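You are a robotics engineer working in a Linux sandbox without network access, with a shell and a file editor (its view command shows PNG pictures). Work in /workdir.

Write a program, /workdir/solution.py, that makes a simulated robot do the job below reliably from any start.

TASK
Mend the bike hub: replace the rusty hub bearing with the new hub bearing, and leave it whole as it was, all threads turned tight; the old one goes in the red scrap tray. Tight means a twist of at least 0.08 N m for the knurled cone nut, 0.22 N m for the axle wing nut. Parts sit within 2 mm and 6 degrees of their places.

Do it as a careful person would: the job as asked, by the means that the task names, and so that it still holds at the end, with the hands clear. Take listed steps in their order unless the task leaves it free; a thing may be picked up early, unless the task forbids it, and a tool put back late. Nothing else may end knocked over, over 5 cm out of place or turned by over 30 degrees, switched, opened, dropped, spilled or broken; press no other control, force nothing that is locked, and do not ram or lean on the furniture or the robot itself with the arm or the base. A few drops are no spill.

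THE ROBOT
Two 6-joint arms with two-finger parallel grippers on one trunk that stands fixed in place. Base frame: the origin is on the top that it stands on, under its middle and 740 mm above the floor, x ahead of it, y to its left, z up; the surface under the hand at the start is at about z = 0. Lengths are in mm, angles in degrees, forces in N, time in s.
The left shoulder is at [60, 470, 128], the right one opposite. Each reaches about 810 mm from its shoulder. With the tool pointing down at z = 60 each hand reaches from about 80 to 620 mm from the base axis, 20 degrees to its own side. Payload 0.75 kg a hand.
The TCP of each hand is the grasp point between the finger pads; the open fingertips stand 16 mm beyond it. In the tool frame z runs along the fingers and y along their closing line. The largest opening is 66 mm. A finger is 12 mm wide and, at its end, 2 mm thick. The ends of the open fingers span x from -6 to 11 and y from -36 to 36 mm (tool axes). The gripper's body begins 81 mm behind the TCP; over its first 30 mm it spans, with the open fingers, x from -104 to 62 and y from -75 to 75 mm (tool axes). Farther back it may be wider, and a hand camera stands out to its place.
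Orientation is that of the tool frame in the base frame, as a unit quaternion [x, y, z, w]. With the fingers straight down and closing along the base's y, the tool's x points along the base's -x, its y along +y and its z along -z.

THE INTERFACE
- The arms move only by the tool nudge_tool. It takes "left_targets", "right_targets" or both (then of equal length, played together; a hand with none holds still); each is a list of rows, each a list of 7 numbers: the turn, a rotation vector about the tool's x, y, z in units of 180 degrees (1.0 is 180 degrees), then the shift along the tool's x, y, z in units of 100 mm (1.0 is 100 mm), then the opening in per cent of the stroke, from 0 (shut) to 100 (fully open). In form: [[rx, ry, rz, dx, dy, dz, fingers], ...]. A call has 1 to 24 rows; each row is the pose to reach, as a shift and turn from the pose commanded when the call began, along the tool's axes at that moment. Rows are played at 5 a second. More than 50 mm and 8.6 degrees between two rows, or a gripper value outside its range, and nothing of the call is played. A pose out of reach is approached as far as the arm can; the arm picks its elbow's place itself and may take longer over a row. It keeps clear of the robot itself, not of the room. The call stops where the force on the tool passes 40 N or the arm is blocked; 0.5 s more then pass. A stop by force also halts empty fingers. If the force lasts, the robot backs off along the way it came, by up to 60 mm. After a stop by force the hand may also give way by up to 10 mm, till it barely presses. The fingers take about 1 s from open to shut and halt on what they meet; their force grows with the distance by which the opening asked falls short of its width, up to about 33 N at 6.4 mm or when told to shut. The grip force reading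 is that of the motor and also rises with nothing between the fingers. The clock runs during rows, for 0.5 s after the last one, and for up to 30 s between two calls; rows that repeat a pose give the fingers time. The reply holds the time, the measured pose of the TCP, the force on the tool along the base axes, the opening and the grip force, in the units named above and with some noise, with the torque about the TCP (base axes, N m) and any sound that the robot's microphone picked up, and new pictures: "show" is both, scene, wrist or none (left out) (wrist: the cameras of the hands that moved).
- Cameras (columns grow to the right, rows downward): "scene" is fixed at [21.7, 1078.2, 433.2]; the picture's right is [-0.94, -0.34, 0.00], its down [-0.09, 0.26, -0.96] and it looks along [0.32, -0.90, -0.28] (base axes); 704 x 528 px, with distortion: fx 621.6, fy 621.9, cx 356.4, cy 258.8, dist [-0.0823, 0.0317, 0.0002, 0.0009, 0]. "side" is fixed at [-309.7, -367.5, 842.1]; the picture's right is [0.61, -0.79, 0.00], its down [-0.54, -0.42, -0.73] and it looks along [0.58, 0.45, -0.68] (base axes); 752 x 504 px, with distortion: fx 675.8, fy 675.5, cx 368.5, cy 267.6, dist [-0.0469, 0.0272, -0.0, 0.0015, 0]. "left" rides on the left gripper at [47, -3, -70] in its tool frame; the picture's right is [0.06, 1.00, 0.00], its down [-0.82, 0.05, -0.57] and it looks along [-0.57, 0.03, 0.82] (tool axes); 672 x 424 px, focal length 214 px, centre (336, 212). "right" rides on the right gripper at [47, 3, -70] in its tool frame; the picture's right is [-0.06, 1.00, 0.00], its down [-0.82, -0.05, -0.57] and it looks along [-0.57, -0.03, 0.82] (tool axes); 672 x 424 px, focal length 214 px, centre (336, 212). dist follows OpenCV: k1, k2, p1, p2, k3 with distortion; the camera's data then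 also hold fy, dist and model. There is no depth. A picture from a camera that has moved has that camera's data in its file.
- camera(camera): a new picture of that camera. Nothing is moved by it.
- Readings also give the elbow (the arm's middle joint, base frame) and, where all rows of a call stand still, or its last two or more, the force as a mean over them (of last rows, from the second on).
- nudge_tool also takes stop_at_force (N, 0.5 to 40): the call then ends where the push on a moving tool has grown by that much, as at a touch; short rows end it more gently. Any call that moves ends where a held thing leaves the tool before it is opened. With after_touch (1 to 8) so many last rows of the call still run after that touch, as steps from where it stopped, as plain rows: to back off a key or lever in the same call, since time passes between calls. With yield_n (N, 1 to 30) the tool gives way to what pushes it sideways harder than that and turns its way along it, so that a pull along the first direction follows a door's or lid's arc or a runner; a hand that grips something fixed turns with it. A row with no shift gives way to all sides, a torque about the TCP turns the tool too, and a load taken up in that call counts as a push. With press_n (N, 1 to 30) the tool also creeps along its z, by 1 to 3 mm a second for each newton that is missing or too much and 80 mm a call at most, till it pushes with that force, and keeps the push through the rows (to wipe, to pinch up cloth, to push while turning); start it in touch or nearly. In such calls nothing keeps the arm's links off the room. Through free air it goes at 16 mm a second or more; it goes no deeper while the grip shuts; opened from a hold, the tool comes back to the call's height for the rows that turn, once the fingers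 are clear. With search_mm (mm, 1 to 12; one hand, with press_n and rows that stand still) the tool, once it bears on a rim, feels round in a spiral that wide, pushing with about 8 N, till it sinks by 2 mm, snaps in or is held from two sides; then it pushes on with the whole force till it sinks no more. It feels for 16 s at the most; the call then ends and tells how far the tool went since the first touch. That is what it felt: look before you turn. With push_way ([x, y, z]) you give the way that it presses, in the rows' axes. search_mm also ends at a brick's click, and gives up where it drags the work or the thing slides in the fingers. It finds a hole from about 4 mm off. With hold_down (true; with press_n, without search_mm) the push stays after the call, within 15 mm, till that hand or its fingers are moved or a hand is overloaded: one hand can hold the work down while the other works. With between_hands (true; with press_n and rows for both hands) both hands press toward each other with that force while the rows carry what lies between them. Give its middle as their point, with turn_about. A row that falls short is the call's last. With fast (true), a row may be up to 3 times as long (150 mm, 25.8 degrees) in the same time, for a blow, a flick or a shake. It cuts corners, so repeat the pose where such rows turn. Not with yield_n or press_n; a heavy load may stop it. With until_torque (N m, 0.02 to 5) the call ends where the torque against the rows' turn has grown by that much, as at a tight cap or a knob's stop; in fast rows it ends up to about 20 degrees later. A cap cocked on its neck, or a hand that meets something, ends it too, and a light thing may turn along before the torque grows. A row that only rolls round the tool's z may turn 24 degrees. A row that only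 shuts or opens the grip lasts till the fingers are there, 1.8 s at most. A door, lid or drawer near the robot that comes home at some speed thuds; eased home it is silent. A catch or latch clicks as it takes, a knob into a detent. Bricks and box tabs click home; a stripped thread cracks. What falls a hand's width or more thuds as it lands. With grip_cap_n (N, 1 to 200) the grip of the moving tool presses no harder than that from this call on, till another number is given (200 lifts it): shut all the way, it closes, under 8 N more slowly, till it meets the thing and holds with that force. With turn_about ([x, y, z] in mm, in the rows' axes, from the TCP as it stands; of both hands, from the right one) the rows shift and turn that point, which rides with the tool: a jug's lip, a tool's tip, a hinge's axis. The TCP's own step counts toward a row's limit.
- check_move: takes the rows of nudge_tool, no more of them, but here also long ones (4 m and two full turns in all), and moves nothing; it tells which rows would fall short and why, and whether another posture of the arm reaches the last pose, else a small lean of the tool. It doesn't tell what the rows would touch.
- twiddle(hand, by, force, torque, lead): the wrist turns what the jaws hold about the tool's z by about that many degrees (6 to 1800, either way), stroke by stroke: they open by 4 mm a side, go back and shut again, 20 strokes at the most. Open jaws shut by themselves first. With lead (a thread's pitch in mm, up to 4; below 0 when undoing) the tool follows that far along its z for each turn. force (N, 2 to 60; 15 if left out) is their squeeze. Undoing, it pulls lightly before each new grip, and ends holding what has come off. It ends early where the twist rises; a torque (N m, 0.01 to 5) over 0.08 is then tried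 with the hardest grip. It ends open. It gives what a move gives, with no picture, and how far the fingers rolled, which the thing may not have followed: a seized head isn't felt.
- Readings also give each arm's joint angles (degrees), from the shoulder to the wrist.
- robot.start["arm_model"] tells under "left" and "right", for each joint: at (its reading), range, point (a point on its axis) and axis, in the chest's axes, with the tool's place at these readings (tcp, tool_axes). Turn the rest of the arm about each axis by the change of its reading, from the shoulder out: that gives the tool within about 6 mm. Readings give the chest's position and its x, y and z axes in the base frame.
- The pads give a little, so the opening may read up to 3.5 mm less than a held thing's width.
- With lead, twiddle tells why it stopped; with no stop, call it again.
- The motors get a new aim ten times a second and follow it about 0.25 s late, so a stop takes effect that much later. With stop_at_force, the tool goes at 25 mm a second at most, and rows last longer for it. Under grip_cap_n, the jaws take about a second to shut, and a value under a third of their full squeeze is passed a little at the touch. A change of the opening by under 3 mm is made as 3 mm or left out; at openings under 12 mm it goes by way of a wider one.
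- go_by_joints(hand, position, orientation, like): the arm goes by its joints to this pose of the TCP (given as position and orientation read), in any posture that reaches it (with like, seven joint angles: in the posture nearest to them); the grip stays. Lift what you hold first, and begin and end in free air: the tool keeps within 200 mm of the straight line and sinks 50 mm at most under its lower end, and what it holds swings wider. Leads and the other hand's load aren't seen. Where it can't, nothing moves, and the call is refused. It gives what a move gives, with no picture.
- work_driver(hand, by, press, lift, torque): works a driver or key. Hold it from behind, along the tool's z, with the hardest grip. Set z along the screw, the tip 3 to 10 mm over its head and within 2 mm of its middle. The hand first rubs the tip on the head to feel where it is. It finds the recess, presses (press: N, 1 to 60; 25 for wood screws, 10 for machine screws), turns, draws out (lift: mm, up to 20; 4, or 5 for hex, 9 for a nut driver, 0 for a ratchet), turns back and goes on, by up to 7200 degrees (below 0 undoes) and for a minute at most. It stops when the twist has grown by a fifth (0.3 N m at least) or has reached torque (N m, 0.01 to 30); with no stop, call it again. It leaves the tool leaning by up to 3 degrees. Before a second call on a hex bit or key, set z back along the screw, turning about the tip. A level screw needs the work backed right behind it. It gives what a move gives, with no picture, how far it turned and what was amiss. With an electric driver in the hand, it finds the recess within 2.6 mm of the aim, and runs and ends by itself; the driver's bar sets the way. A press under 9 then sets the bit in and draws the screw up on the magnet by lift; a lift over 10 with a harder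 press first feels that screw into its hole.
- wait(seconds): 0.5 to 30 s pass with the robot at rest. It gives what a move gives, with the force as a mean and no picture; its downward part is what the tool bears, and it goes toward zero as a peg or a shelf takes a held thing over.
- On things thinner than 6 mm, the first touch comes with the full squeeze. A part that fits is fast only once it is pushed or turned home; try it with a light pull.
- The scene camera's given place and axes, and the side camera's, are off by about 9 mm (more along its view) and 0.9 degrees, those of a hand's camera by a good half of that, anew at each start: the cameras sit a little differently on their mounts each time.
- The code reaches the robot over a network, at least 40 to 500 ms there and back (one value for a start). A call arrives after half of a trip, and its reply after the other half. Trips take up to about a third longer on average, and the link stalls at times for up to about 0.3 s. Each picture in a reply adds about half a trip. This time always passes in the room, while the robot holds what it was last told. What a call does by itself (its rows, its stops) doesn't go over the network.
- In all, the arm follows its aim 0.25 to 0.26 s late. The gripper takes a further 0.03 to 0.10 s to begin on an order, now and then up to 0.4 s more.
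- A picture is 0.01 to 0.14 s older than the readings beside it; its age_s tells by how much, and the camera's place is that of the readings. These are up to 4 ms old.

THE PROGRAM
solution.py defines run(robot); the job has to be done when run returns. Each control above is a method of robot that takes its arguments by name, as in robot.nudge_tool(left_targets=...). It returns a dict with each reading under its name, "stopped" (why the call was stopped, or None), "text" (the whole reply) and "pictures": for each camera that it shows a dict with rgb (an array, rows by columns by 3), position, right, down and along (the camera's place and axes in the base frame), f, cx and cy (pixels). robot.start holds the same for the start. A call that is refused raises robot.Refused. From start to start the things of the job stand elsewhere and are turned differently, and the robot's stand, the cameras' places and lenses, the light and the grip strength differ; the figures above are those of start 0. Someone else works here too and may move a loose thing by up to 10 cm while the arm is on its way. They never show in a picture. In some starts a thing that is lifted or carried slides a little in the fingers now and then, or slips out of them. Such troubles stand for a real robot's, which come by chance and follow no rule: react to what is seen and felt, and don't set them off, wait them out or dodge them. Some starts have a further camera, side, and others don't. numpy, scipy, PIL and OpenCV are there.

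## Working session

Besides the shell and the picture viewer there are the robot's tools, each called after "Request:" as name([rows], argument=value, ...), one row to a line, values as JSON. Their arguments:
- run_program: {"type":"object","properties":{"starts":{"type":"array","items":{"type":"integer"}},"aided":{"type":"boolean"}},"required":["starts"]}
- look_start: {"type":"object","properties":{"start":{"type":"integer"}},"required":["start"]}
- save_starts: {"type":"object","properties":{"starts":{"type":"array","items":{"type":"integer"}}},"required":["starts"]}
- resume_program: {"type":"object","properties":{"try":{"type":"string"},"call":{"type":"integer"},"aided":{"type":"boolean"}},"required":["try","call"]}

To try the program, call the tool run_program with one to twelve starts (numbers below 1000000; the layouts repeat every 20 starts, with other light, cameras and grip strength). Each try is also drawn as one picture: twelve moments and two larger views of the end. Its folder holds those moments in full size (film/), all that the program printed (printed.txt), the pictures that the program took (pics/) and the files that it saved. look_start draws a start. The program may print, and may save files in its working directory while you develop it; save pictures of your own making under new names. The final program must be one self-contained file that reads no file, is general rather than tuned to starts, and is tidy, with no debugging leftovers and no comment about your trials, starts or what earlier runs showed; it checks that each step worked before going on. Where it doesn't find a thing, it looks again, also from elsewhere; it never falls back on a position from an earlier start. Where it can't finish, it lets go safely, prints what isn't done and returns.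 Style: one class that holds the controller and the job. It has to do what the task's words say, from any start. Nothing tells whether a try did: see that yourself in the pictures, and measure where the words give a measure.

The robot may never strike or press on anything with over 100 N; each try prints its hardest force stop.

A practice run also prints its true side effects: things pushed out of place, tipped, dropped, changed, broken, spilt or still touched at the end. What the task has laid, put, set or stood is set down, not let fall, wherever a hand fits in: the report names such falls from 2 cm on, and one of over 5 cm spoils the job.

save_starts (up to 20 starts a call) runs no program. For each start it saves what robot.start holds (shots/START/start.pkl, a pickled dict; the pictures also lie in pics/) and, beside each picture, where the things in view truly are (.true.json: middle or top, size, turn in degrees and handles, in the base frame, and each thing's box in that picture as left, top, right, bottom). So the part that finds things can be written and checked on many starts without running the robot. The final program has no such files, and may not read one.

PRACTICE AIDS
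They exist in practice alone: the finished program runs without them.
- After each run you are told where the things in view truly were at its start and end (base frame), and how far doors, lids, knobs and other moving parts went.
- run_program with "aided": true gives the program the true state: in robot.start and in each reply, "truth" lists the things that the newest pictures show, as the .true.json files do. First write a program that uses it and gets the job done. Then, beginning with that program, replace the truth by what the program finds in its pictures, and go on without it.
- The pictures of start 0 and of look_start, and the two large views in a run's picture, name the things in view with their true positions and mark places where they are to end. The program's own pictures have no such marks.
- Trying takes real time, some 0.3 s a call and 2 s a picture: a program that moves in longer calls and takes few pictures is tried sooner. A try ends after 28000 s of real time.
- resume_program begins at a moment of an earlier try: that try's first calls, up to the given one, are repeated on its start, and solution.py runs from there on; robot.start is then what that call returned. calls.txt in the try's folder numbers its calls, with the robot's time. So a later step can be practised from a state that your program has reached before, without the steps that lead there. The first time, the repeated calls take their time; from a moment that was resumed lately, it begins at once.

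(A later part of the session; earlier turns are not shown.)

View /workdir/tmp/a.png

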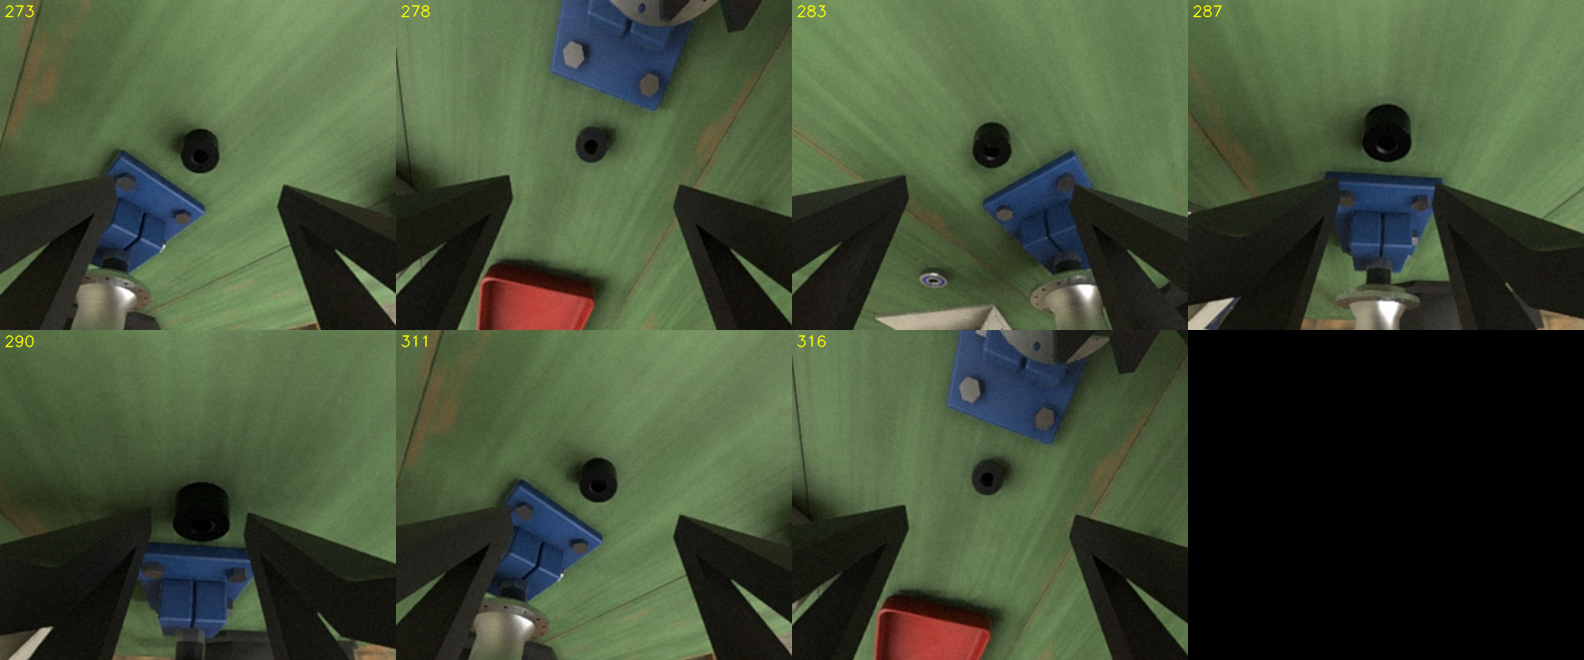

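```bash
cd /workdir; ls; wc -l dev/job.py solution.py; cmp solution.py tmp/solution_055.py; grep -n "def painted" -A32 dev/job.py
```

```text
build.py
dev
freeze.sh
frozen
nt.sh
pics
resume.txt
rs.sh
runs
shots
show.py
sm.sh
solution.py
start0
tmp
tools.py
  2103 dev/job.py
  2049 solution.py
  4152 total
937:    def painted(self, view, name, frame):
938-        """The share of the part's top that has its colour, of what is in sight."""
939-        colour, radius, height = PARTS[name].paint
940-        points = apply(frame, polar(radius, np.arange(0, 360, 15), height))
941-        coloured = sample(view, view.colours[colour] | view.colours["glare"], points)
942-        return coloured.sum() / max(sample(view, view.clear, points).sum(), 6)
943-
944-    def match(self, view, name, frame, shifts, spread, screens=(), trust=0.0):
945-        """Seeks a part near a frame of the room, in any turn; `trust` favours the frame's own turn.
946-
947-        Returns how well it fits and its frame.
948-        """
949-        outline, seen = self.outline(view, PARTS[name].shape, screens), self.in_camera(view, frame)
950-        shifts, leaning = shifts @ seen[:3, :3].T, lean_of(frame) > 0.1
951-        for span, step in PARTS[name].turn_steps or [(0, 1)]:
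952-            turns = around(span / 2, step)
953-            seen = best_placing(view, outline, [seen @ upright(turn=turn) for turn in turns], shifts,
954-                                favours=1 + trust * (np.abs(turns) < 13))
955-            shifts = np.zeros((1, 3))
956-        spread = np.array([*spread, 3 if PARTS[name].turn_steps else 0.01])
957-        step, _, share = fit_edges(view, outline, seen, np.diag(spread ** 2))
958-        seen = seen @ nudge(step)
959-        frame = inverse(self.in_camera(view)) @ seen
960-        self.note("match", name, frame[:3, 3], turn_of(frame), step, share, self.painted(view, name, seen))
961-        fit = share * (self.painted(view, name, seen) > 0.4)
962-        return fit, frame if leaning else upright(*frame[:3, 3], turn_of(frame))
963-
964-    def see_loose(self, view, name, reach=4, least=0.6):
965-        """Checks that a part lies where it is believed to, and refines that place."""
966-        frame, fit = self.loose[name], 0
967-        if lean_of(frame) < 40:
968-            fit, seen = self.match(view, name, frame, flat_grid(reach, 0.8), LOOSE_SPREAD, trust=TRUST)
969-        if fit <= least and lean_of(frame) > 0.1:
```

```bash
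cd /workdir; cmp solution.py tmp/solution_055.py && echo "same as tested file"; python3 tmp/lint.py solution.py; python3 -c "import solution; print('run defined:', callable(solution.run))"; echo "--- imports/classes"; grep -nE "^(import|from|class|def run)" solution.py; echo "--- file access / aids"; grep -nE "\bopen\(|pickle|truth|imwrite|np\.load|np\.save" solution.py; echo "--- last runs"; ls -d runs/054* runs/055* runs/056*; for d in runs/054_start* runs/055_start*; do echo "$d: $(tail -n 1 $d/printed.txt | cut -c1-160)"; done
```

```text
same as tested file
unused function run
unused function __init__
never read []
unknown attrs []
run defined: True
--- imports/classes
6:import re
7:from types import SimpleNamespace
9:import cv2
10:import numpy as np
11:from scipy import ndimage
12:from scipy.spatial.transform import Rotation
508:class HubMender:
2048:def run(robot):
--- file access / aids
--- last runs
runs/054_start300
runs/054_start304
runs/054_start305
runs/054_start308
runs/054_start310
runs/054_start312
runs/054_start313
runs/054_start315
runs/054_start316
runs/054_start317
runs/054_start318
runs/054_start319
runs/055_start312
runs/055_start316
runs/055_start318
runs/055_start319
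runs/056_start404
runs/056_start410
runs/056_start412
runs/056_start415
runs/056_start416
runs/056_start419
runs/054_start300: The hub is mended, both nuts are tight and the rusty bearing is in the tray.
runs/054_start304: The hub is mended, both nuts are tight and the rusty bearing is in the tray.
runs/054_start305: The hub is mended, both nuts are tight and the rusty bearing is in the tray.
runs/054_start308: The hub is mended, both nuts are tight and the rusty bearing is in the tray.
runs/054_start310: The hub is mended, both nuts are tight and the rusty bearing is in the tray.
runs/054_start312: The hub is mended, both nuts are tight and the rusty bearing is in the tray.
runs/054_start313: The hub is mended, both nuts are tight and the rusty bearing is in the tray.
runs/054_start315: The hub is mended, both nuts are tight and the rusty bearing is in the tray.
runs/054_start316: The hub is mended, both nuts are tight and the rusty bearing is in the tray.
runs/054_start317: The hub is mended, both nuts are tight and the rusty bearing is in the tray.
runs/054_start318: The hub is mended, both nuts are tight and the rusty bearing is in the tray.
runs/054_start319: Gave up, as the wing nut was not found. Not done: remove the wing nut, remove the spacer, remove the cone nut, remove the sprocket, remove the hub shell, remove
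runs/055_start312: done
runs/055_start316: done
runs/055_start318: done
runs/055_start319: done
```

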